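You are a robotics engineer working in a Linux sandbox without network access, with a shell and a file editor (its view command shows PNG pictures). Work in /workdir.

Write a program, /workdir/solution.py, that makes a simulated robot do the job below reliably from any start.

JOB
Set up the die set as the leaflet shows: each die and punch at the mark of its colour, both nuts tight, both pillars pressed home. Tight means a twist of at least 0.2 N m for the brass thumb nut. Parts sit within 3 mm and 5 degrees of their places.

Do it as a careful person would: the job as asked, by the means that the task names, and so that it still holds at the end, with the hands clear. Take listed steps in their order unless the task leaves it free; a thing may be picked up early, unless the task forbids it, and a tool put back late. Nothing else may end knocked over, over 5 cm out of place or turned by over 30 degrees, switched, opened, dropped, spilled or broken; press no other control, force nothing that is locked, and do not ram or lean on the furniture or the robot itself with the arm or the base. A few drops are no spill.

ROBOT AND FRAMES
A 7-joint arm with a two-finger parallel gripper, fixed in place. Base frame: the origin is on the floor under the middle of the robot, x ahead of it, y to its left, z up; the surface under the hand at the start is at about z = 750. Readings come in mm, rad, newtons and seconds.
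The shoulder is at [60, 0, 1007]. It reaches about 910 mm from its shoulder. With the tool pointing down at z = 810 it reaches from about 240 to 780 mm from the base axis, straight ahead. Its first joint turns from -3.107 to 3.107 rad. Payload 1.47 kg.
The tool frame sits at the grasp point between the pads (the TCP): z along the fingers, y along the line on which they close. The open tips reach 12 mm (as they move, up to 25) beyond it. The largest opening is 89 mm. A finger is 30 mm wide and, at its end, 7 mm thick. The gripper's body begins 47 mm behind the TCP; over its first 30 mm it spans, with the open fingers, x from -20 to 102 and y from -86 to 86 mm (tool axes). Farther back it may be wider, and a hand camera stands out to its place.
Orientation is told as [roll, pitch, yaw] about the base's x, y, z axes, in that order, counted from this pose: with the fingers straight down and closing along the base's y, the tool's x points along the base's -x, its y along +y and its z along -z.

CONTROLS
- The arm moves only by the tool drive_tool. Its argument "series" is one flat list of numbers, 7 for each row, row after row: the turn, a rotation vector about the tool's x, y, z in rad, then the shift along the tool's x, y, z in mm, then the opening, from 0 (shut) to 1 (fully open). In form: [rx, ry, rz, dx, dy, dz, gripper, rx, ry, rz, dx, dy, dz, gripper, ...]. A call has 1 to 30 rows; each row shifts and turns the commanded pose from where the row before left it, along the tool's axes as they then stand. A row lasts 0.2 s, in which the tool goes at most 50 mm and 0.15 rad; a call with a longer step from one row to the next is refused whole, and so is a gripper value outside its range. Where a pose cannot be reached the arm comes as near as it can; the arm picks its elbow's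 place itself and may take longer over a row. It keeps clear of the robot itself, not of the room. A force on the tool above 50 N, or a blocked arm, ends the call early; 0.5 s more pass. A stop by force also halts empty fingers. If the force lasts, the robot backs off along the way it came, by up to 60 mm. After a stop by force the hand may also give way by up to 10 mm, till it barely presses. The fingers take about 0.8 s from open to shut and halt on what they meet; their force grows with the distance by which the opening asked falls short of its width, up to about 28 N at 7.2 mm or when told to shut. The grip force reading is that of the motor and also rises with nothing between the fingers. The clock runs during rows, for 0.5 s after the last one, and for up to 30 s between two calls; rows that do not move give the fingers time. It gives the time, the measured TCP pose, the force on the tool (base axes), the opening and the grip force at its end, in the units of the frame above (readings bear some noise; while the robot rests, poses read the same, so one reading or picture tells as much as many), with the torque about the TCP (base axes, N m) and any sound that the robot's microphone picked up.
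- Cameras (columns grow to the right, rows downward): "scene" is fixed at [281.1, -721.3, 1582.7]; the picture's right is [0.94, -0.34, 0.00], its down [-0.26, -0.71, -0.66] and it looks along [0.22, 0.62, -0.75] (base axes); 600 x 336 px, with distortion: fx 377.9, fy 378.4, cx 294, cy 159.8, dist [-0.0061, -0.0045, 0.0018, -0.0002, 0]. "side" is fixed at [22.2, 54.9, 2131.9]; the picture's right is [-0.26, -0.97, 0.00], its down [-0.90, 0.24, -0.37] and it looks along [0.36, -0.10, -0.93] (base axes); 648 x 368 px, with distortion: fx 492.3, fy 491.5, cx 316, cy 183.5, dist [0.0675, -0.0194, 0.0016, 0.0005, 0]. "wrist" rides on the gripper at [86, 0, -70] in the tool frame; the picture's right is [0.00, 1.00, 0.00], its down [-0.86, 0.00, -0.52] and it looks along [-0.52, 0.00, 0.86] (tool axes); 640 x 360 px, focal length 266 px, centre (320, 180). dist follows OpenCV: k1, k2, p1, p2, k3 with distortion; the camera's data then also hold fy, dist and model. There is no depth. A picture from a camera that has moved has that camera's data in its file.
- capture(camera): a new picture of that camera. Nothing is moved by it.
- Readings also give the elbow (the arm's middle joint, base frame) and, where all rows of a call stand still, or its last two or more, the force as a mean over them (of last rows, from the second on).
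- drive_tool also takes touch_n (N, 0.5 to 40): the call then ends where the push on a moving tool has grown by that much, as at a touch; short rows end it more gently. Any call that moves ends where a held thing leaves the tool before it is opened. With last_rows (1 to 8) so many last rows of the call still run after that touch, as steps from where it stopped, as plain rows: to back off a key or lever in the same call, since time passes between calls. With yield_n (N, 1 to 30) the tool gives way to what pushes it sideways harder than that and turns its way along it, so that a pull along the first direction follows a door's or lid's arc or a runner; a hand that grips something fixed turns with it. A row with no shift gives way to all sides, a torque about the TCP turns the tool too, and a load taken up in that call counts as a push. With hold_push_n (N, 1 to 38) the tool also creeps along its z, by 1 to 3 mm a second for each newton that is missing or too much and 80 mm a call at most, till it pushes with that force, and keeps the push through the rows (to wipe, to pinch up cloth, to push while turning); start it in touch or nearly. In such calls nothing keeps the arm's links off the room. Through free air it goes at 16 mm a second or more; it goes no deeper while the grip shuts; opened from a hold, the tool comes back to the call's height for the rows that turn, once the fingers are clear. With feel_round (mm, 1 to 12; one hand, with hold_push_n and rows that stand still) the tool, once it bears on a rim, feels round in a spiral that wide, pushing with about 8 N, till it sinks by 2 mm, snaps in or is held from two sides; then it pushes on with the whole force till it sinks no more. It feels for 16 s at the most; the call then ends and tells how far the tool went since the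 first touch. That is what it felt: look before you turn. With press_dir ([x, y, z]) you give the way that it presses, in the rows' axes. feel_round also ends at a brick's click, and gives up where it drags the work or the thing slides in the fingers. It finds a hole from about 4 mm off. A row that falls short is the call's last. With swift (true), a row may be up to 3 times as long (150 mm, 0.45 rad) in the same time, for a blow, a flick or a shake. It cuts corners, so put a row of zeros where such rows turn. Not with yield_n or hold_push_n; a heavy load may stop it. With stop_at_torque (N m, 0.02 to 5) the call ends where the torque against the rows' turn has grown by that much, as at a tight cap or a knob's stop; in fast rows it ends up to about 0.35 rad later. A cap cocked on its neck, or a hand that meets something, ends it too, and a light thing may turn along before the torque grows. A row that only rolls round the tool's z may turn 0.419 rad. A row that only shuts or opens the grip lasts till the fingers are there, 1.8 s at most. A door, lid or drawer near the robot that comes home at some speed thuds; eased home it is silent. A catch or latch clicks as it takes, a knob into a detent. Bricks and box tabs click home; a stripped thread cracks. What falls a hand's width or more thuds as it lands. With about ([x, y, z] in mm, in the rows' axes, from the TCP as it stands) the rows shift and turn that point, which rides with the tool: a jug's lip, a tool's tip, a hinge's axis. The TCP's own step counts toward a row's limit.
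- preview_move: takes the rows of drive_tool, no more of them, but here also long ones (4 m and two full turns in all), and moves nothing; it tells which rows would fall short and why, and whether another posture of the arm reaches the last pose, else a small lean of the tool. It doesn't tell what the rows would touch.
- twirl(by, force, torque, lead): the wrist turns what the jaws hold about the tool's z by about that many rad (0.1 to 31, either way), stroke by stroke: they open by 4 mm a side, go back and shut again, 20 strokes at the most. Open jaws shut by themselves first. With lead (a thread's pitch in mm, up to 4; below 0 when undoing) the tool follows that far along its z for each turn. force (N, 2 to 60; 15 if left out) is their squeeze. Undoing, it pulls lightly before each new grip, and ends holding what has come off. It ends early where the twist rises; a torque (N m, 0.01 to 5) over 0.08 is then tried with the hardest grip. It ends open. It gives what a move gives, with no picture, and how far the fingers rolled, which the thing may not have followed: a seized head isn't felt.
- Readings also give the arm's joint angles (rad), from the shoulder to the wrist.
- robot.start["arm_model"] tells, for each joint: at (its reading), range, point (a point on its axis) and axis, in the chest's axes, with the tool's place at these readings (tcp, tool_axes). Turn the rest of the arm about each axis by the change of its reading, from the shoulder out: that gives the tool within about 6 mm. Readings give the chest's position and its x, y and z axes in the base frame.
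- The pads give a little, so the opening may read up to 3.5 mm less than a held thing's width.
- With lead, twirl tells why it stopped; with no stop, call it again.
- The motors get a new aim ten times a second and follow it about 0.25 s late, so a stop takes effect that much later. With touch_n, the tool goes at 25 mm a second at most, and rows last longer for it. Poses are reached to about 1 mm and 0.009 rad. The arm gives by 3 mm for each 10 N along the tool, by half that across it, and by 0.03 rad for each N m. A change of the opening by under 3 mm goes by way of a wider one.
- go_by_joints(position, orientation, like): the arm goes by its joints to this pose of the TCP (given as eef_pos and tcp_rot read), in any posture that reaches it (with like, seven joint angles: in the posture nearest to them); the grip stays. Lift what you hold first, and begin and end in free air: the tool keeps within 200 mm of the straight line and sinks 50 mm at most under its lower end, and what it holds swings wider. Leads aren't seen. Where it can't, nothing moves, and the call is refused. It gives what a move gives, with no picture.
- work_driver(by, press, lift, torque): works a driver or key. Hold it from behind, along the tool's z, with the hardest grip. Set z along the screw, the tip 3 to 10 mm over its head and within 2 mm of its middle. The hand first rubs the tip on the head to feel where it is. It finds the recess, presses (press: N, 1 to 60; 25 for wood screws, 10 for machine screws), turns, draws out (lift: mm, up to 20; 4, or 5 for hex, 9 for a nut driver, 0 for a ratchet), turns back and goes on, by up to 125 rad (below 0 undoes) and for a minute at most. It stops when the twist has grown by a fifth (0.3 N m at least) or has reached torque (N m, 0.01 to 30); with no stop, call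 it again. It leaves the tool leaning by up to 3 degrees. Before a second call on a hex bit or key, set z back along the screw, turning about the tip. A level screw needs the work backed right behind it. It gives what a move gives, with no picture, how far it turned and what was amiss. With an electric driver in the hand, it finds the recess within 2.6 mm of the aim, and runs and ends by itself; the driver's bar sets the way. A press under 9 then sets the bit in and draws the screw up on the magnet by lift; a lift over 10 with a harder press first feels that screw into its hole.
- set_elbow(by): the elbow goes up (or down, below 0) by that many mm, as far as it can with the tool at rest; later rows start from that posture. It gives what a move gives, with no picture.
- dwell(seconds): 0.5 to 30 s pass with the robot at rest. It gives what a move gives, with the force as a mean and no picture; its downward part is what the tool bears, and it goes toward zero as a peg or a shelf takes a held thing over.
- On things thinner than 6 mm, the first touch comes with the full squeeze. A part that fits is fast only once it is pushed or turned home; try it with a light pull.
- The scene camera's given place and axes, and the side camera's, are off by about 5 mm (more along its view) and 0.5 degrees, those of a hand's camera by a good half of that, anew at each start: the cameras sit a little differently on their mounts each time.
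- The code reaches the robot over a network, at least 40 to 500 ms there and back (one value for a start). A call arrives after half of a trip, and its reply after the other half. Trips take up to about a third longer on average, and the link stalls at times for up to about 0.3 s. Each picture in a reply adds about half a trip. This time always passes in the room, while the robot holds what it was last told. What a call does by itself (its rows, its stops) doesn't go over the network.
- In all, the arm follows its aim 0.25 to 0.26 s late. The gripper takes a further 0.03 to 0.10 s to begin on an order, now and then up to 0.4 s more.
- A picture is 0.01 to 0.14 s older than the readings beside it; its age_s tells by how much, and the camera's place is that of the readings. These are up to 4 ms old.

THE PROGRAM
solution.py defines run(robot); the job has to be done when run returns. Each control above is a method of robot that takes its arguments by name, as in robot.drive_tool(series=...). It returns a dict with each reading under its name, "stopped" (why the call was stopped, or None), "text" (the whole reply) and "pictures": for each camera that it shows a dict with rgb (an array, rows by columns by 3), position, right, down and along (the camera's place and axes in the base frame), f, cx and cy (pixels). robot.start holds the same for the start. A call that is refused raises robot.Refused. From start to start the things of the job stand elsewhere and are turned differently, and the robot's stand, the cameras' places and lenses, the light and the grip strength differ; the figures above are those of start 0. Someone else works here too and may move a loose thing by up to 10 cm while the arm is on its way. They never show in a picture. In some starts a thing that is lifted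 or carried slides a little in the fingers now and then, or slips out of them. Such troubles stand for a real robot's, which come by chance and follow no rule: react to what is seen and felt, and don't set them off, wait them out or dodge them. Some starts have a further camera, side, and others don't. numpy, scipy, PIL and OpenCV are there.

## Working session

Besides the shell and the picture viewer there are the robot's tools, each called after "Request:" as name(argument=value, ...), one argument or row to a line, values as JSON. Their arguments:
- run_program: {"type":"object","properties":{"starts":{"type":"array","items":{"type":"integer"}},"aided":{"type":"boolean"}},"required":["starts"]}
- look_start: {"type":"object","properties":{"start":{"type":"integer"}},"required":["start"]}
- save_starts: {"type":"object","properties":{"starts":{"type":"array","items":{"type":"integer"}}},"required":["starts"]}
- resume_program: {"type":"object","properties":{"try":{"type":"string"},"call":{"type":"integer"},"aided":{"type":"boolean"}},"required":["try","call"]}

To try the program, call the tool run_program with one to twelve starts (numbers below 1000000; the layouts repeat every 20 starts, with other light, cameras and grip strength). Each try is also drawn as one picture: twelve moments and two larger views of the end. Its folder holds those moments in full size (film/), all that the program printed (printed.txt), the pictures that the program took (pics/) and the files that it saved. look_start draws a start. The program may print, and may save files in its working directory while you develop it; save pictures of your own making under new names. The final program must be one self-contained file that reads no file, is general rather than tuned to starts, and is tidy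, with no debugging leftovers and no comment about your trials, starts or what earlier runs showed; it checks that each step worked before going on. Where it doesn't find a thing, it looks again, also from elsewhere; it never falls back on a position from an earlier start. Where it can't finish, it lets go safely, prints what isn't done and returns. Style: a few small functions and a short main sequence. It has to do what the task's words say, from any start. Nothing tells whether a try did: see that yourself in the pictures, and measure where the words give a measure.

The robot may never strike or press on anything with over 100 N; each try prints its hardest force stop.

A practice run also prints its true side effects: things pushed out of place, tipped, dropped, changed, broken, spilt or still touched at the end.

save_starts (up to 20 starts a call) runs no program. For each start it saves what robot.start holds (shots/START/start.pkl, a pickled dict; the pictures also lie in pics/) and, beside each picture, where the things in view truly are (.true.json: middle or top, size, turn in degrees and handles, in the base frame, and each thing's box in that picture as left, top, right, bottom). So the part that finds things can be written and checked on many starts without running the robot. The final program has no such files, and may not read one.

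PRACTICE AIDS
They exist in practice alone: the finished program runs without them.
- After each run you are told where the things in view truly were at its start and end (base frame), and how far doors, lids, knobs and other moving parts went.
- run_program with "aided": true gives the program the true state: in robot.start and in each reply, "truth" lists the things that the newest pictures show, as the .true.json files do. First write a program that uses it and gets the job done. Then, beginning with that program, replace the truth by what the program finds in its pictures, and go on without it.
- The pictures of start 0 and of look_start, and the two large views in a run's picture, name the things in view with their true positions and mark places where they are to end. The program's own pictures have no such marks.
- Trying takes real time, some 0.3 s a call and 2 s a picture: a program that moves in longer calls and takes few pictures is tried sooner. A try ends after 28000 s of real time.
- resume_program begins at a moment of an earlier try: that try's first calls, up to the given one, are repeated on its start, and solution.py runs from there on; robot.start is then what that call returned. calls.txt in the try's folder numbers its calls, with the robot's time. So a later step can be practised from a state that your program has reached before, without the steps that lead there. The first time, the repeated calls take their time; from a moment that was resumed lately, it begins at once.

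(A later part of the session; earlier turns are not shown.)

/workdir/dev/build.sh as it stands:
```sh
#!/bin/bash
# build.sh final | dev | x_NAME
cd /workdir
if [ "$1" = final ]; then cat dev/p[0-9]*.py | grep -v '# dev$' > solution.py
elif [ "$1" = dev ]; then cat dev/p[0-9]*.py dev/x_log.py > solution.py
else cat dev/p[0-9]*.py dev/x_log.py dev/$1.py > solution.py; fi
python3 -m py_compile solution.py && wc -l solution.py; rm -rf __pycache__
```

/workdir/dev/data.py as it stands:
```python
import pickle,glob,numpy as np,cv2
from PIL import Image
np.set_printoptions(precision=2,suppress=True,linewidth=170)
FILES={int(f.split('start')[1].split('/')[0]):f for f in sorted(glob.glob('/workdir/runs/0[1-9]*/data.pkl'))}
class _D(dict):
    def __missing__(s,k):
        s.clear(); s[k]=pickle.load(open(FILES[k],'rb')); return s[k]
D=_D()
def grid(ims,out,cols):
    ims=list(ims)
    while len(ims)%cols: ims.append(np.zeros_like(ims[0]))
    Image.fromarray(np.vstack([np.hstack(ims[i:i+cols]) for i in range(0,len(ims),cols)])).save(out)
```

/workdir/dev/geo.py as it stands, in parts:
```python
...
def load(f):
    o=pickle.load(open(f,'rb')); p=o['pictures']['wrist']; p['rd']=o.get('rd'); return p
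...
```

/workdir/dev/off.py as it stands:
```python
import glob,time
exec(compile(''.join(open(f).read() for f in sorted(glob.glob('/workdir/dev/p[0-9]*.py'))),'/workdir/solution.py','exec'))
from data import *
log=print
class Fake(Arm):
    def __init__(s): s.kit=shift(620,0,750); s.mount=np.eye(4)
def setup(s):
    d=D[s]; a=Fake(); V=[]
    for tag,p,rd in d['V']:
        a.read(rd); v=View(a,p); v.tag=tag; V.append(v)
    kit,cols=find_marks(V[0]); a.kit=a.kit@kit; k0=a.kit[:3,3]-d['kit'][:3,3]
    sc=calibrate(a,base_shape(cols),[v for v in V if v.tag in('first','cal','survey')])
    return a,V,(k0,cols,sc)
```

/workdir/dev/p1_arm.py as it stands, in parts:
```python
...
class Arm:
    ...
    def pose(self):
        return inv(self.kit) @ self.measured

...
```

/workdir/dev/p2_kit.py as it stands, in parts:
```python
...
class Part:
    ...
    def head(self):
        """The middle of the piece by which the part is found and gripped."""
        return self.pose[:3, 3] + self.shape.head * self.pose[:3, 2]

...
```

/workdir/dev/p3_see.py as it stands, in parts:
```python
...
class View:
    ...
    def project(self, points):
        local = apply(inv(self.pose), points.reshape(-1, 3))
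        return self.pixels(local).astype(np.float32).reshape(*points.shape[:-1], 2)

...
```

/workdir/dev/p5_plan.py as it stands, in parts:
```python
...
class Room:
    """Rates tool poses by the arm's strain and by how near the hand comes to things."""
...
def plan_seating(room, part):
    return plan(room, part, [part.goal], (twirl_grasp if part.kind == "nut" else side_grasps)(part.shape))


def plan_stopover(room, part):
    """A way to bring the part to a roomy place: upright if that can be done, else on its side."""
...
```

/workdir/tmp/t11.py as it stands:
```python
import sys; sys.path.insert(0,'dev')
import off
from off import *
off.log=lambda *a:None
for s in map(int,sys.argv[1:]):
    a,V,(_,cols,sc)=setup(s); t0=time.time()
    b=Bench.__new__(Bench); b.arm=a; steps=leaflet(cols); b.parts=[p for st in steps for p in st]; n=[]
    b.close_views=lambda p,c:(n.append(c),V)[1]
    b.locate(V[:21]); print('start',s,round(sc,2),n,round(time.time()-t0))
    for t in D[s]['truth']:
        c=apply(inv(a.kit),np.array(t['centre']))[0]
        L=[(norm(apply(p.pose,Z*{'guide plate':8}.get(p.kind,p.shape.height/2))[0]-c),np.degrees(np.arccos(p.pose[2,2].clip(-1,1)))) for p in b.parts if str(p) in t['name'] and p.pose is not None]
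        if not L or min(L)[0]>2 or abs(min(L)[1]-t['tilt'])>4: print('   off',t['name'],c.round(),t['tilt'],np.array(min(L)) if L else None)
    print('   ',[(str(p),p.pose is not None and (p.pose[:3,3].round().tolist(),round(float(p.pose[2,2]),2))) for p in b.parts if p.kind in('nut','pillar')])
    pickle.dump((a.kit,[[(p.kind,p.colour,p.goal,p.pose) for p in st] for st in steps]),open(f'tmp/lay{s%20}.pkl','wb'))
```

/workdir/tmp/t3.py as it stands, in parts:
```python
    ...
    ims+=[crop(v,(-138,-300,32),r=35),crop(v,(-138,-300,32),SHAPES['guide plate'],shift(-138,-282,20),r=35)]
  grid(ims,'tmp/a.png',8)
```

```bash
cd /workdir && cat > tmp/t4.py <<'E'
import sys; sys.path.insert(0,'dev')
import off
from off import *
def play(a,steps):
    P=[p for st in steps for p in st]; out=[]
    for st in steps:
        todo=sorted(st,key=lambda p:p.pose[2,2]>.9); fails=0
        while todo and fails<8:
            p=todo[0]; room=Room(a,[q for q in P if q is not p]); t=time.time()
            pl=plan_seating(room,p); final=bool(pl); pl=pl or plan_stopover(room,p)
            if not pl: out.append(f'NONE {p} {p.head.round()} {p.pose[:3,2]}'); todo=todo[1:]+todo[:1]; fails+=3; continue
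            lean=[round(np.degrees(np.arccos(-T[2,2].clip(-1,1)))) for T in (pl.grasp,pl.take,pl.leave)]
            if pl.cost>3 or not final or time.time()-t>4: out.append(f'{p} {pl.cost:.1f} w{pl.width} {lean} {"" if final else "STOP"+str((pl.leave@inv(pl.grasp))[[0,1,2],[3,3,2]].round())} {time.time()-t:.0f}s')
            p.pose=pl.leave@inv(pl.grasp); fails+=not final
            if final: todo.pop(0)
        for p in todo: p.pose=p.goal; out.append(f'FAILED {p}')
    return out
if __name__=='__main__':
  for s in sys.argv[1:]:
    kit,S=pickle.load(open(f'tmp/lay{s}.pkl','rb')); a=Fake(); a.kit=kit; t0=time.time()
    print(s,' | '.join(play(a,[[Part(*p) for p in st] for st in S])),round(time.time()-t0),flush=True)
E
export OMP_NUM_THREADS=1; (timeout 500 python3 tmp/t4.py 0 1 2 3 4 5 6 7 8 > tmp/o1.txt 2>&1 &  timeout 500 python3 tmp/t4.py 9 11 12 14 15 16 17 18 19 >tmp/o2.txt 2>&1; wait); cat tmp/o1.txt tmp/o2.txt
```

```text
0 green die 6.6 w24.8 [65, 27, 65] STOP[-260.  330.    1.] 2s | nut 0.8 w25.4 [15, 15, 15] STOP[-120. -280.    1.] 0s | NONE red punch [ -3. 248.  25.] [-0.44 -0.88  0.19] | NONE red punch [ -3. 248.  25.] [-0.44 -0.88  0.19] | NONE red punch [ -3. 248.  25.] [-0.44 -0.88  0.19] | FAILED red punch | NONE striker plate [-138.   -0.   47.] [0. 0. 1.] | NONE striker plate [-138.   -0.   47.] [0. 0. 1.] | NONE striker plate [-138.   -0.   47.] [0. 0. 1.] | FAILED striker plate 19
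1 yellow die 5.5 w24.8 [65, 27, 65] STOP[-260.  190.    1.] 2s | red punch 4.4 w23.4 [65, 14, 65]  1s | NONE striker plate [-138.    0.   47.] [0. 0. 1.] | NONE striker plate [-138.    0.   47.] [0. 0. 1.] | NONE striker plate [-138.    0.   47.] [0. 0. 1.] | FAILED striker plate 13
2 NONE spacer [ 104. -230.    9.] [0. 0. 1.] | NONE spacer [ 104. -230.    9.] [0. 0. 1.] | NONE spacer [ 104. -230.    9.] [0. 0. 1.] | FAILED spacer | NONE nut [ -43. -433.    5.] [ 0. -0. -1.] | NONE nut [ -43. -433.    5.] [ 0. -0. -1.] | NONE nut [ -43. -433.    5.] [ 0. -0. -1.] | FAILED nut | NONE striker plate [-138.    0.   47.] [0. 0. 1.] | NONE striker plate [-138.    0.   47.] [0. 0. 1.] | NONE striker plate [-138.    0.   47.] [0. 0. 1.] | FAILED striker plate 33
3 NONE spacer [  89. -260.   21.] [0. 0. 1.] | NONE spacer [  89. -260.   21.] [0. 0. 1.] | NONE spacer [  89. -260.   21.] [0. 0. 1.] | FAILED spacer | nut 0.5 w25.4 [10, 10, 10] STOP[-110. -280.    1.] 0s | sleeve 5.7 w21.6 [65, 25, 65] STOP[-120.  330.    1.] 2s | NONE sleeve [-81. -12.  25.] [0. 0. 1.] | NONE sleeve [-81. -12.  25.] [0. 0. 1.] | NONE sleeve [-81. -12.  25.] [0. 0. 1.] | FAILED sleeve | yellow punch 4.0 w23.4 [65, 1, 65]  1s | NONE striker plate [-138.    0.   47.] [0. 0. 1.] | NONE striker plate [-138.    0.   47.] [0. 0. 1.] | NONE striker plate [-138.    0.   47.] [0. 0. 1.] | FAILED striker plate 62
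4 nut 1.2 w25.4 [15, 15, 15] STOP[-130. -280.    1.] 1s 9
5 blue die 5.5 w24.8 [65, 27, 65] STOP[-260.  270.    1.] 2s | spacer 1.7 w20 [80, 10, 10] STOP[-260. -300.    0.] 3s | spacer 1.5 w20 [80, 10, 10] STOP[-260. -300.    0.] 3s | spacer 1.5 w20 [80, 10, 10] STOP[-260. -300.    0.] 3s | spacer 1.5 w20 [80, 10, 10] STOP[-260. -300.    0.] 3s | spacer 1.5 w20 [80, 10, 10] STOP[-260. -300.    0.] 3s | spacer 1.5 w20 [80, 10, 10] STOP[-260. -300.    0.] 3s | spacer 1.5 w20 [80, 10, 10] STOP[-260. -300.    0.] 3s | spacer 1.5 w20 [80, 10, 10] STOP[-260. -300.    0.] 3s | FAILED spacer | FAILED spacer | nut 0.8 w25.4 [15, 15, 15] STOP[-130. -280.    1.] 0s | red punch 3.6 w23.4 [80, 1, 1] STOP[-120.  230.    0.] 2s | red punch 3.2 w23.4 [30, 49, 30]  1s | NONE striker plate [-138.    0.   47.] [0. 0. 1.] | NONE striker plate [-138.    0.   47.] [0. 0. 1.] | NONE striker plate [-138.    0.   47.] [0. 0. 1.] | FAILED striker plate 39
6 yellow die 2.0 w24.8 [110, 20, 20] STOP[-260.  120.    0.] 2s | yellow die 3.1 w24.8 [30, 60, 30] STOP[-260.  100.    1.] 2s | blue die 1.8 w24.8 [95, 5, 5] STOP[-260.  230.    0.] 2s | blue die 3.7 w24.8 [30, 60, 30] STOP[-260.  210.    1.] 2s | NONE red punch [  7. 192.  25.] [ 0.07 -0.98  0.19] | yellow punch 4.2 w23.4 [60, 10, 60]  1s | red punch 5.3 w52.4 [90, 11, 11] STOP[-120.  230.    0.] 3s | red punch 3.2 w23.4 [30, 49, 30]  1s | NONE striker plate [-138.   -0.   47.] [0. 0. 1.] | NONE striker plate [-138.   -0.   47.] [0. 0. 1.] | NONE striker plate [-138.   -0.   47.] [0. 0. 1.] | FAILED striker plate 26
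7 green die 1.7 w24.8 [95, 5, 5] STOP[-120.  150.    0.] 2s | green die 3.1 w24.8 [40, 50, 40] STOP[-120.  150.    1.] 2s | blue die 5.2 w24.8 [65, 27, 65] STOP[-260.  280.    1.] 2s | spacer 3.3 w20 [5, 5, 5]  2s | nut 2.0 w25.4 [95, 5, 5] STOP[-100. -280.    0.] 1s | nut 1.2 w25.4 [65, 25, 25] STOP[-100. -280.    0.] 1s | nut 1.2 w25.4 [65, 25, 25] STOP[-100. -280.    0.] 1s | nut 1.2 w25.4 [65, 25, 25] STOP[-100. -280.    0.] 1s | nut 1.2 w25.4 [65, 25, 25] STOP[-100. -280.    0.] 1s | nut 1.2 w25.4 [65, 25, 25] STOP[-100. -280.    0.] 1s | nut 1.2 w25.4 [65, 25, 25] STOP[-100. -280.    0.] 1s | nut 1.2 w25.4 [65, 25, 25] STOP[-100. -280.    0.] 1s | FAILED nut | FAILED nut | sleeve 3.0 w21.6 [65, 25, 25] STOP[-120.  330.    0.] 3s | sleeve 3.2 w21.6 [50, 40, 50]  1s | yellow punch 5.8 w23.4 [115, 37, 36] STOP[-120.  330.    0.] 2s | yellow punch 3.4 w23.4 [45, 34, 45]  1s 33
8 nut 1.2 w25.4 [20, 20, 20] STOP[-130. -280.    1.] 1s 9
9 sleeve 1.5 w21.6 [70, 20, 20] STOP[-120.  330.    0.] 2s | sleeve 4.3 w21.6 [25, 65, 25]  2s | red punch 5.9 w23.4 [60, 21, 60]  1s | NONE striker plate [-138.    0.   47.] [0. 0. 1.] | NONE striker plate [-138.    0.   47.] [0. 0. 1.] | NONE striker plate [-138.    0.   47.] [0. 0. 1.] | FAILED striker plate 13
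11 yellow die 2.0 w24.8 [110, 20, 20] STOP[-260.  170.    0.] 2s | yellow die 3.5 w24.8 [55, 35, 55] STOP[-260.  150.    1.] 2s | nut 0.6 w25.4 [10, 10, 10] STOP[-100. -280.    1.] 0s | nut 0.5 w25.4 [10, 10, 10] STOP[-100. -280.    1.] 0s | NONE red punch [ 72. 199.  25.] [ 0.32 -0.93  0.19] | NONE red punch [ 72. 199.  25.] [ 0.32 -0.93  0.19] | NONE red punch [ 72. 199.  25.] [ 0.32 -0.93  0.19] | FAILED red punch | NONE striker plate [-138.    0.   47.] [0.01 0.   1.  ] | NONE striker plate [-138.    0.   47.] [0.01 0.   1.  ] | NONE striker plate [-138.    0.   47.] [0.01 0.   1.  ] | FAILED striker plate 23
12 green die 6.8 w24.8 [65, 34, 65] STOP[-260.  330.    1.] 2s | sleeve 2.5 w21.6 [65, 30, 25] STOP[-120.  280.    0.] 3s | sleeve 5.3 w21.6 [35, 56, 35]  2s | sleeve 2.5 w21.6 [70, 20, 20] STOP[-130.  310.    0.] 3s | sleeve 5.6 w21.6 [50, 40, 50]  2s | red punch 7.5 w23.4 [55, 26, 55]  1s | NONE striker plate [-138.   -0.   47.] [0. 0. 1.] | NONE striker plate [-138.   -0.   47.] [0. 0. 1.] | NONE striker plate [-138.   -0.   47.] [0. 0. 1.] | FAILED striker plate 22
14 yellow die 1.7 w24.8 [95, 5, 5] STOP[-260.  200.    0.] 2s | yellow die 4.1 w24.8 [35, 55, 35] STOP[-260.  190.    1.] 2s | spacer 1.5 w20 [80, 10, 10] STOP[-260. -120.    0.] 2s | spacer 1.5 w20 [80, 10, 10] STOP[-260. -130.    0.] 4s | spacer 1.5 w20 [80, 10, 10] STOP[-260. -140.    0.] 4s | spacer 1.5 w20 [80, 10, 10] STOP[-260. -150.    0.] 4s | spacer 1.5 w20 [80, 10, 10] STOP[-260. -160.    0.] 4s | spacer 1.5 w20 [80, 10, 10] STOP[-260. -170.    0.] 4s | spacer 1.5 w20 [80, 10, 10] STOP[-260. -180.    0.] 4s | spacer 1.5 w20 [80, 10, 10] STOP[-260. -190.    0.] 3s | FAILED spacer | FAILED spacer | sleeve 5.1 w21.6 [75, 15, 15] STOP[-130.  300.    0.] 3s | NONE red punch [ 72. 264.  25.]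 [-0.15  0.97  0.19] | NONE red punch [ 72. 264.  25.] [-0.15  0.97  0.19] | NONE red punch [ 72. 264.  25.] [-0.15  0.97  0.19] | FAILED red punch 50
15 yellow die 2.0 w24.8 [110, 20, 20] STOP[-260.  180.    0.] 2s | yellow die 3.1 w24.8 [30, 60, 30] STOP[-260.  160.    1.] 2s | green die 6.6 w24.8 [65, 27, 65] STOP[-260.  330.    1.] 1s | nut 0.8 w25.4 [15, 15, 15] STOP[-130. -280.    1.] 0s | sleeve 1.6 w21.6 [75, 18, 15] STOP[-260.  330.    0.] 3s | sleeve 4.8 w21.6 [25, 65, 25]  1s | NONE sleeve [-81.   6.  24.] [0. 0. 1.] | NONE sleeve [-81.   6.  24.] [0. 0. 1.] | NONE sleeve [-81.   6.  24.] [0. 0. 1.] | FAILED sleeve | NONE striker plate [-138.   -0.   47.] [0. 0. 1.] | NONE striker plate [-138.   -0.   47.] [0. 0. 1.] | NONE striker plate [-138.   -0.   47.] [0. 0. 1.] | FAILED striker plate 60
16 NONE spacer [ 111. -262.    8.] [-0.24  0.97  0.  ] | NONE spacer [ 111. -262.    8.] [-0.24  0.97  0.  ] | NONE spacer [ 111. -262.    8.] [-0.24  0.97  0.  ] | FAILED spacer | nut 0.5 w25.4 [10, 10, 10] STOP[-100. -280.    1.] 0s | sleeve 2.9 w21.6 [90, 10, 0] STOP[-120.  330.    0.] 3s | sleeve 5.3 w21.6 [35, 56, 35]  2s | NONE striker plate [-138.   -0.   47.] [0. 0. 1.] | NONE striker plate [-138.   -0.   47.] [0. 0. 1.] | NONE striker plate [-138.   -0.   47.] [0. 0. 1.] | FAILED striker plate 24
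17 NONE spacer [ 110. -214.    8.] [ 1.   -0.03  0.  ] | NONE spacer [ 110. -214.    8.] [ 1.   -0.03  0.  ] | NONE spacer [ 110. -214.    8.] [ 1.   -0.03  0.  ] | FAILED spacer | nut 3.0 w25.4 [50, 8, 50] STOP[-130. -280.    1.] 1s | red punch 9.4 w23.4 [60, 21, 60]  1s 16
18 green die 4.9 w24.8 [65, 27, 65] STOP[-280.  330.    1.] 2s | spacer 2.3 w20 [85, 9, 5] STOP[-260. -150.    0.] 3s | spacer 1.5 w20 [80, 10, 10] STOP[-260. -160.    0.] 4s | spacer 1.5 w20 [80, 10, 10] STOP[-260. -170.    0.] 4s | spacer 1.5 w20 [80, 10, 10] STOP[-260. -180.    0.] 4s | spacer 1.5 w20 [80, 10, 10] STOP[-260. -190.    0.] 4s | spacer 1.5 w20 [80, 10, 10] STOP[-260. -200.    0.] 4s | spacer 1.5 w20 [80, 10, 10] STOP[-260. -210.    0.] 4s | spacer 1.5 w20 [80, 10, 10] STOP[-260. -220.    0.] 4s | FAILED spacer | FAILED spacer | NONE sleeve [84. 19. 24.] [0. 0. 1.] | NONE sleeve [84. 19. 24.] [0. 0. 1.] | NONE sleeve [84. 19. 24.] [0. 0. 1.] | FAILED sleeve | red punch 4.6 w23.4 [35, 27, 35]  1s 65
19 NONE spacer [ 118. -221.    9.] [0. 0. 1.] | NONE spacer [ 118. -221.    9.] [0. 0. 1.] | NONE spacer [ 118. -221.    9.] [0. 0. 1.] | FAILED spacer | red punch 8.3 w23.4 [55, 26, 55]  1s | striker plate 4.5 w44 [25, 29, 25]  0s 25
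```

```bash
cd /workdir
cat > tmp/v3.py <<'E'
import sys; sys.path.insert(0,'dev')
from off import *
ims=[]
for s in sorted(FILES):
    a,V,_=setup(s); row=[]
    for y0,v in ((-290,V[6]),(150,V[9])):
        g=np.stack(np.meshgrid(np.arange(230,80,-1.),np.arange(y0+150,y0,-1.),[0],indexing='ij'),-1)[:,:,0]
        im=cv2.remap(np.asarray(v.rgb,np.uint8),v.project(g),None,cv2.INTER_LINEAR); im=cv2.resize(im,None,fx=1.6,fy=1.6)
        for x in (120,170):
            for y in range(-250,300,50): cv2.circle(im,(int((y0+150-y)*1.6),int((230-x)*1.6)),2,(255,0,0),-1)
        cv2.putText(im,f'{s} {a.kit[1,3]:.0f}',(5,230),0,.5,(0,255,255)); row.append(im)
    ims.append(np.hstack(row[::-1]))
grid(ims,'tmp/a.png',4)
E
python3 tmp/v3.py
```

```text
(no output)
```

View /workdir/tmp/a.png

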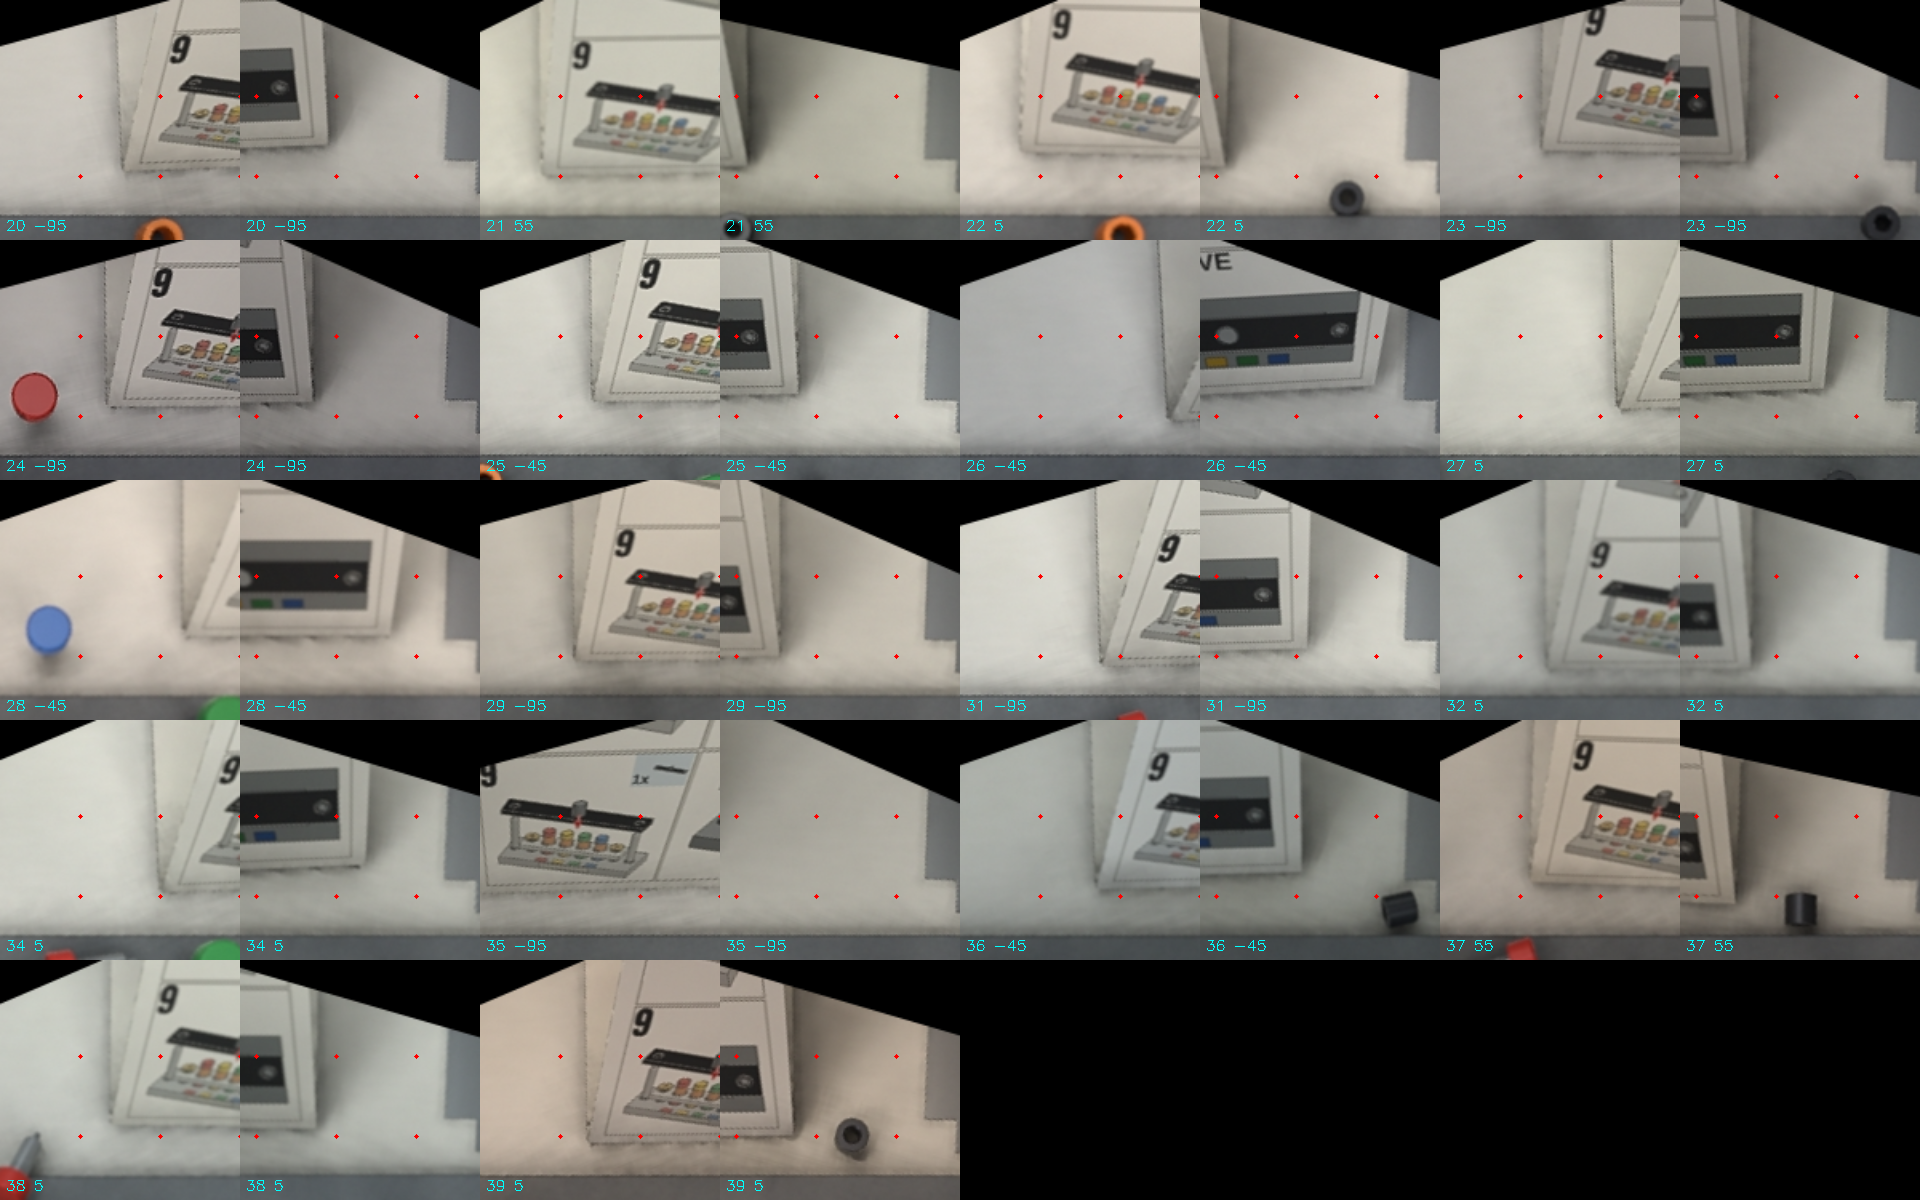

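```bash
cd /workdir && wc -l dev/*.py && cat dev/build.sh && cat dev/p1_arm.py dev/p2_kit.py
```

```text
  155 dev/collect.py
   12 dev/data.py
   23 dev/geo.py
   29 dev/lib0.py
   12 dev/mont.py
   13 dev/off.py
  176 dev/p1_arm.py
  152 dev/p2_kit.py
  185 dev/p3_see.py
  112 dev/p4_find.py
  135 dev/p5_plan.py
  157 dev/p6_cell.py
  164 dev/p7_job.py
   16 dev/sim.py
   19 dev/x_cmd.py
   22 dev/x_collect.py
   25 dev/x_log.py
   55 dev/x_phys.py
 1462 total
#!/bin/bash
# build.sh final | dev | x_NAME
cd /workdir
if [ "$1" = final ]; then cat dev/p[0-9]*.py | grep -v '# dev$' > solution.py
elif [ "$1" = dev ]; then cat dev/p[0-9]*.py dev/x_log.py > solution.py
else cat dev/p[0-9]*.py dev/x_log.py dev/$1.py > solution.py; fi
python3 -m py_compile solution.py && wc -l solution.py; rm -rf __pycache__
"""Sets up the die set: dies, spacers, guide plate, nuts, pillars, sleeves, punches, striker.

Lengths are in mm. Poses are 4 x 4 matrices in the kit's frame, whose origin lies on the
table under the middle of the die base, with y along the row of pockets and z up.
"""
from dataclasses import dataclass
from functools import lru_cache
from itertools import product

import cv2
import numpy as np
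from numpy.linalg import inv, norm
from scipy import ndimage
from scipy.optimize import linear_sum_assignment
from scipy.spatial.transform import Rotation

X, Y, Z = np.eye(3)


class Trouble(Exception):
    """A step did not work out; it may be tried again."""


# ---------------------------------------------------------------- geometry

def unit(v):
    return v / np.maximum(norm(v, axis=-1, keepdims=True), 1e-9)


def dot(a, b):
    return (a * b).sum(-1)


def ramp(value, easy, limit):
    """A cost: 0 up to the easy value, 1 at the limit, infinite beyond it."""
    return np.where(value > limit, np.inf, np.maximum(value - easy, 0) / (limit - easy))


def shift(*v):
    T = np.eye(4)
    T[:3, 3] = v
    return T


def turn(rotvec):
    T = np.eye(4)
    T[:3, :3] = cv2.Rodrigues(np.asarray(rotvec, float))[0]
    return T


def rotvec(T):
    return Rotation.from_matrix(T[:3, :3]).as_rotvec()


def apply(T, points):
    return points @ np.swapaxes(T[..., :3, :3], -1, -2) + T[..., None, :3, 3]


def heading(angle):
    return np.array([np.cos(angle), np.sin(angle), 0.0])


def swing(a, b):
    """The shortest turn that takes direction a to direction b."""
    axis = np.cross(a, b)
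    return turn((unit(axis) if norm(axis) > 1e-9 else X) * np.arctan2(norm(axis), a @ b))


def hand_down(yaw):
    return turn(Z * yaw) @ turn(Y * np.pi)


def glide(A, B, step, twist=0.12):
    """Poses from A to B. The yaw goes by way of 180 degrees, the middle of the wrist's range."""
    def numbers(T):
        lean = swing(-Z, T[:3, 2])
        y = (lean.T @ T)[:3, 1]
        ahead = np.arctan2(T[1, 3], T[0, 3])
        return np.r_[T[:3, 3], rotvec(lean), (np.arctan2(-y[0], y[1]) - ahead) % (2 * np.pi) + ahead]
    a, b = numbers(A), numbers(B)
    count = int(max(norm((b - a)[:3]) / step, (norm((b - a)[3:6]) + abs(b - a)[6]) / twist)) + 1
    return [shift(*v[:3]) @ turn(v[3:6]) @ hand_down(v[6]) for v in np.linspace(a, b, count + 1)[1:]]


# ---------------------------------------------------------------- the arm

FULL_GAP = 88.8
SHOULDER = np.array([60, 0, 1007])


class Arm:
    """Moves the tool to poses given in the kit's frame, and keeps the newest readings."""

    def __init__(self, robot):
        self.robot = robot
        self.kit, self.mount = shift(620, 0, 750), np.eye(4)
        self.read(robot.start)
        self.aim, self.opening = self.measured, self.gap

    def read(self, reply):
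        roll, pitch, yaw = reply["tcp_rot"]
        self.measured = shift(*reply["eef_pos"]) @ turn(Z * yaw) @ turn(Y * pitch) @ turn(X * roll) @ hand_down(0)
        self.gap, self.force = reply["finger_gap"], np.array(reply["ft_force"])
        self.reply = reply
        return reply

    @property
    def pose(self):
        return inv(self.kit) @ self.measured

    @property
    def wanted(self):
        return inv(self.kit) @ self.aim

    def strain(self, T):
        """How awkward tool poses are for the arm with its elbow up; infinite if out of reach."""
        T = self.kit @ T
        z = T[..., :3, 2]
        behind = T[..., :3, 3] - 247 * z - SHOULDER
        forearm, bend = behind * (1, 1, 0), 1
        for _ in range(3):
            offset = unit(forearm - dot(forearm, z)[..., None] * z)
            wrist = behind - 76 * offset
            far, out = norm(wrist, axis=-1, keepdims=True), unit(wrist)
            down = unit(out * out[..., 2:] - Z)
            droop = np.arccos(np.clip((far ** 2 + 351 ** 2 - 298 ** 2) / (2 * far * 351), -1, 1)) + 0.22
            forearm = (np.cos(droop) + 0.3) * out + np.sin(droop) * down
            bend = np.minimum(bend, dot(np.cos(droop) * down - np.sin(droop) * out, z))
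        return (ramp(far[..., 0], 610, 642) + ramp(-far[..., 0], -300, -225) + ramp(-bend, -0.55, -0.15)
                + ramp(-dot(T[..., :3, 0], offset), 0.4, 0.87))

    def home(self):
        self.read(self.robot.go_by_joints(position=[480, 0, 1050], orientation=[0, 0, np.pi],
                                          like=[0, 0, 0, 1.6, 0, 1.6, 0]))
        self.aim = shift(480, 0, 1050) @ hand_down(np.pi)

    def mind_posture(self):
        """The elbow wanders sideways as the arm moves, and the wrist may flip; this puts them right."""
        joints = self.reply["joint angles"]
        if joints[5] < 0 and abs(joints[4]) > 1.2:
            log("FLIPPED", joints)  # dev
            self.move(shift(0, 0, 300 - self.wanted[2, 3]) @ self.wanted)
            self.home()
        elif abs(joints[2]) > 0.35:
            self.read(self.robot.set_elbow(by=300))

    def move(self, *goals, step=40, rest=1, **options):
        """Goes through the goals and comes to rest; False if the call was stopped on the way."""
        path, options = [self.aim], {name: value for name, value in options.items() if value}
        for goal in goals:
            path += glide(path[-1], self.kit @ goal, step)
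        for first in range(0, max(len(path) - 1, 1), 30 - rest):
            leg = path[first:first + 31 - rest]
            steps = [inv(A) @ B for A, B in zip(leg, leg[1:])] + [np.eye(4)] * rest
            rows = [[*rotvec(S), *S[:3, 3], min(1, self.opening / FULL_GAP)] for S in steps]
            stopped = self.read(self.robot.drive_tool(series=np.ravel(rows).tolist(), **options))["stopped"]
            if stopped:
                self.aim = self.measured
                if "row's line" in stopped:
                    line = [T for A, B in zip(leg, leg[1:]) for T in glide(A, B, 0.3)]
                    self.aim = min(line, key=lambda T: norm((T - self.measured)[:3, 3]))
                return False
            self.aim = leg[-1]
            if norm((self.aim - self.measured)[:3, 3]) > 9 + 0.4 * norm(self.force):
                self.aim = self.measured
                raise Trouble("the arm fell short")
        return True

    def grip(self, opening):
        self.opening = opening
        self.move(rest=2)

    def press(self, force, feel=None):
        """Pushes straight down with this force, feeling round for a hole if asked."""
        self.move(rest=10, hold_push_n=force, feel_round=feel, press_dir=(-self.measured[2, :3]).tolist())
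        self.aim = self.measured


# ---------------------------------------------------------------- shapes

HUES = {"red": 2, "orange": 21, "yellow": 43, "green": 127, "blue": 217}
COLOURS = ["red", "yellow", "green", "blue"]
BOARD, BASE_TOP = 12, 36
POCKETS, STUDS, PILLAR_HOLES = (54, 18, -18, -54), (88, -88), (122, -122)
RACK_HOLES = [(35, y) for y in (200, 255, 310, 365)]
STAND_HOLES = [(35, -245), (35, -315)]

# What is built onto the kit's board, as boxes: x from, x to, y from, y to, top.
FIXTURES = ([(-194, 94, -397, 397, BOARD), (-48, 48, -140, 140, BASE_TOP),
             (18, 52, 184, 381, 36), (18, 52, -332, -228, 28), (-130, 75, 443, 600, 8)]
            + [(-57, 57, y - 18, y + 18, 21) for y in (-131, 131)]
            + [(-61, -49, y - 6, y + 6, 21) for _, y in RACK_HOLES]
            + [(-4, 4, y - 4, y + 4, 81) for y in STUDS]
            + [(120 + 0.53 * z, 280, -225, 270, z + 14) for z in range(0, 266, 14)]
            + [(-160, -116, y - 5, y + 5, 20) for y in (-350, -214, -78, 78)])


class Shape:
    """A rigid thing: drums round its z axis, maybe a slab, and samples of its edges.

    An edge's look says what lies inside it: the thing's "colour", "bare" of that colour, "dark",
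    or metal of any shade ("steel", "brass").
    """

    def __init__(self, drums=(), circles=(), slab=None, rectangles=(), lying_tilt=0.0, reversible=False):
        self.drums, self.slab, self.lying_tilt, self.reversible = drums, slab, lying_tilt, reversible
        samples = []

        def ring(radius, centre, face, mode, look, count=24):
            for out in map(heading, (np.arange(count) + 0.5) * 2 * np.pi / count):
                samples.append((centre + radius * out, out, face * Z, mode, look))

        def frame(half_x, half_y, centre, face, mode, look):
            for side, (out, reach, half) in product((1, -1), ((X, half_x, half_y), (Y, half_y, half_x))):
                for along in np.linspace(2 - half, half - 2, int(half / 4) + 4):
                    samples.append((centre + side * reach * out + along * np.cross(Z, out), side * out, face * Z, mode, look))
        for radius, low, high, look in drums:
            ring(radius - 0.25, (low + 0.25) * Z, -1, "rim", look)
            ring(radius - 0.25, (high - 0.25) * Z, 1, "rim", look)
            for z in np.arange(low + 2, high - 1, 3):
                ring(radius, z * Z, 0, "side", look, 36)
        for radius, y, z, look in circles:
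            ring(radius, y * Y + z * Z, 1 if z else -1, "flat", look, 16)
        for x, y, z, half_x, half_y, look in rectangles:
            frame(half_x, half_y, (x, y, z), 1, "flat", look)
        for z, face in ((0, -1), (12, 1)) if slab else ():
            frame(*slab[:2], z * Z, face, "rim", "steel")
        self.points, self.outs, self.faces, modes, self.looks = map(np.array, zip(*samples))
        self.rim, self.side = modes == "rim", modes == "side"
        self.tangents = np.where(self.side[:, None], Z, np.cross(Z, self.outs))
        self.radius, self.neck, self.height = drums[-1][:3] if drums else (0, 0, 12)
        self.head = max((self.neck + self.height) / 2, self.height - 18)
        self.long = bool(slab) or self.height > 60
        self.width = 2 * (slab[0] if slab else self.radius)

    def lowest(self, T):
        return apply(T, self.points)[:, 2].min() - 0.25


SHAPES = {
    "die": Shape([(12, 0, 19.7, "steel"), (12.4, 19.7, 30, "colour")], [(8, 0, 30, "bare")]),
    "punch": Shape([(3.3, 0, 6.5, "steel"), (6, 6.5, 39, "steel"), (11.7, 39, 52.4, "colour")], lying_tilt=0.19),
    "sleeve": Shape([(10.8, 0, 24, "colour")], [(6.5, 0, z, "dark") for z in (0, 24)], reversible=True),
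    "spacer": Shape([(10, 0, 18, "dark")], [(4.9, 0, z, "dark") for z in (0, 18)], reversible=True),
    "nut": Shape([(7, 0, 4.7, "brass"), (12.7, 4.7, 14, "colour")], [(3.9, 0, z, "dark") for z in (0, 14)]),
    "pillar": Shape([(7, 0, 16, "steel"), (10, 16, 19, "steel"), (7, 19, 108, "steel")]),
    "guide plate": Shape([], [(5.3, y, 12, "dark") for y in STUDS] + [(7, y, 12, "steel") for y in POCKETS],
                         (24, 106, 16), [(0, 0, 12, 24, 106, "steel")]),
    "striker plate": Shape([(12.5, 12, 42, "steel")], [(8.5, y, 12, "dark") for y in PILLAR_HOLES],
                           (22, 140, 12), [(0, 0, 12, 22, 140, "steel")]),
}


@dataclass(eq=False)
class Part:
    kind: str
    colour: str
    goal: np.ndarray
    pose: np.ndarray = None
    done: bool = False

    @property
    def shape(self):
        return SHAPES[self.kind]

    @property
    def head(self):
        """The middle of the piece by which the part is found and gripped."""
        return self.pose[:3, 3] + self.shape.head * self.pose[:3, 2]

    def __str__(self):
        return f"{self.colour} {self.kind}" if self.kind in ("die", "punch") else self.kind


def leaflet(colours):
    """The leaflet's steps, each a list of parts with their places."""
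    steps = [("die", colours, POCKETS, 18), ("spacer", ["dark"] * 2, STUDS, 36), ("guide plate", ["dark"], [0], 54),
             ("nut", ["yellow"] * 2, STUDS, 66), ("pillar", ["dark"] * 2, PILLAR_HOLES, 20),
             ("sleeve", ["orange"] * 4, POCKETS, 66), ("punch", colours, POCKETS, 51), ("striker plate", ["dark"], [0], 104)]
    return [[Part(kind, colour, shift(0, y, z)) for colour, y in zip(tints, ys)] for kind, tints, ys, z in steps]


def box(xs, ys, zs):
    return np.array(list(product(xs, ys, zs)), float)


def tip_reach(gap):
    return np.interp(gap, [31, 45, 67, 89], [25.1, 23.6, 19.7, 12.4])


CIRCLE = np.array([heading(a) for a in np.arange(20) * np.pi / 10])


class Relief:
    """How high things stand, on a grid of 1 mm."""
    ORIGIN = np.array([520, 700])

    def __init__(self, parts=()):
        self.top = np.zeros((900, 1400), np.float32)
        for x0, x1, y0, y1, top in FIXTURES:
            self.add(box((x0, x1), (y0, y1), [top]))
        for part in parts:
            shape = part.shape
            for radius, low, high, _ in shape.drums:
                self.add(apply(part.pose, np.vstack([radius * CIRCLE + z * Z for z in (low, high)])))
            if shape.slab:
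                half_x, half_y, thick = shape.slab
                cuts = np.linspace(-half_y, half_y, 9)
                for ys in zip(cuts, cuts[1:]):
                    self.add(apply(part.pose, box((-half_x, half_x), ys, (0, thick))))

    def add(self, points):
        outline = cv2.convexHull(np.round(points[:, 1::-1] + self.ORIGIN[::-1]).astype(np.int32))
        layer = cv2.fillConvexPoly(np.zeros_like(self.top), outline, float(points[:, 2].max()))
        np.maximum(self.top, layer, out=self.top)

    def cells(self, points):
        index = np.clip(np.round(points[..., :2] + self.ORIGIN), 0, np.array(self.top.shape) - 1).astype(int)
        return index[..., 0], index[..., 1]

    def under(self, points):
        return self.top[self.cells(points)]

    def free(self, points):
        return points[..., 2] > cv2.dilate(self.top, np.ones((7, 7)))[self.cells(points)]


GROUND = Relief()
```

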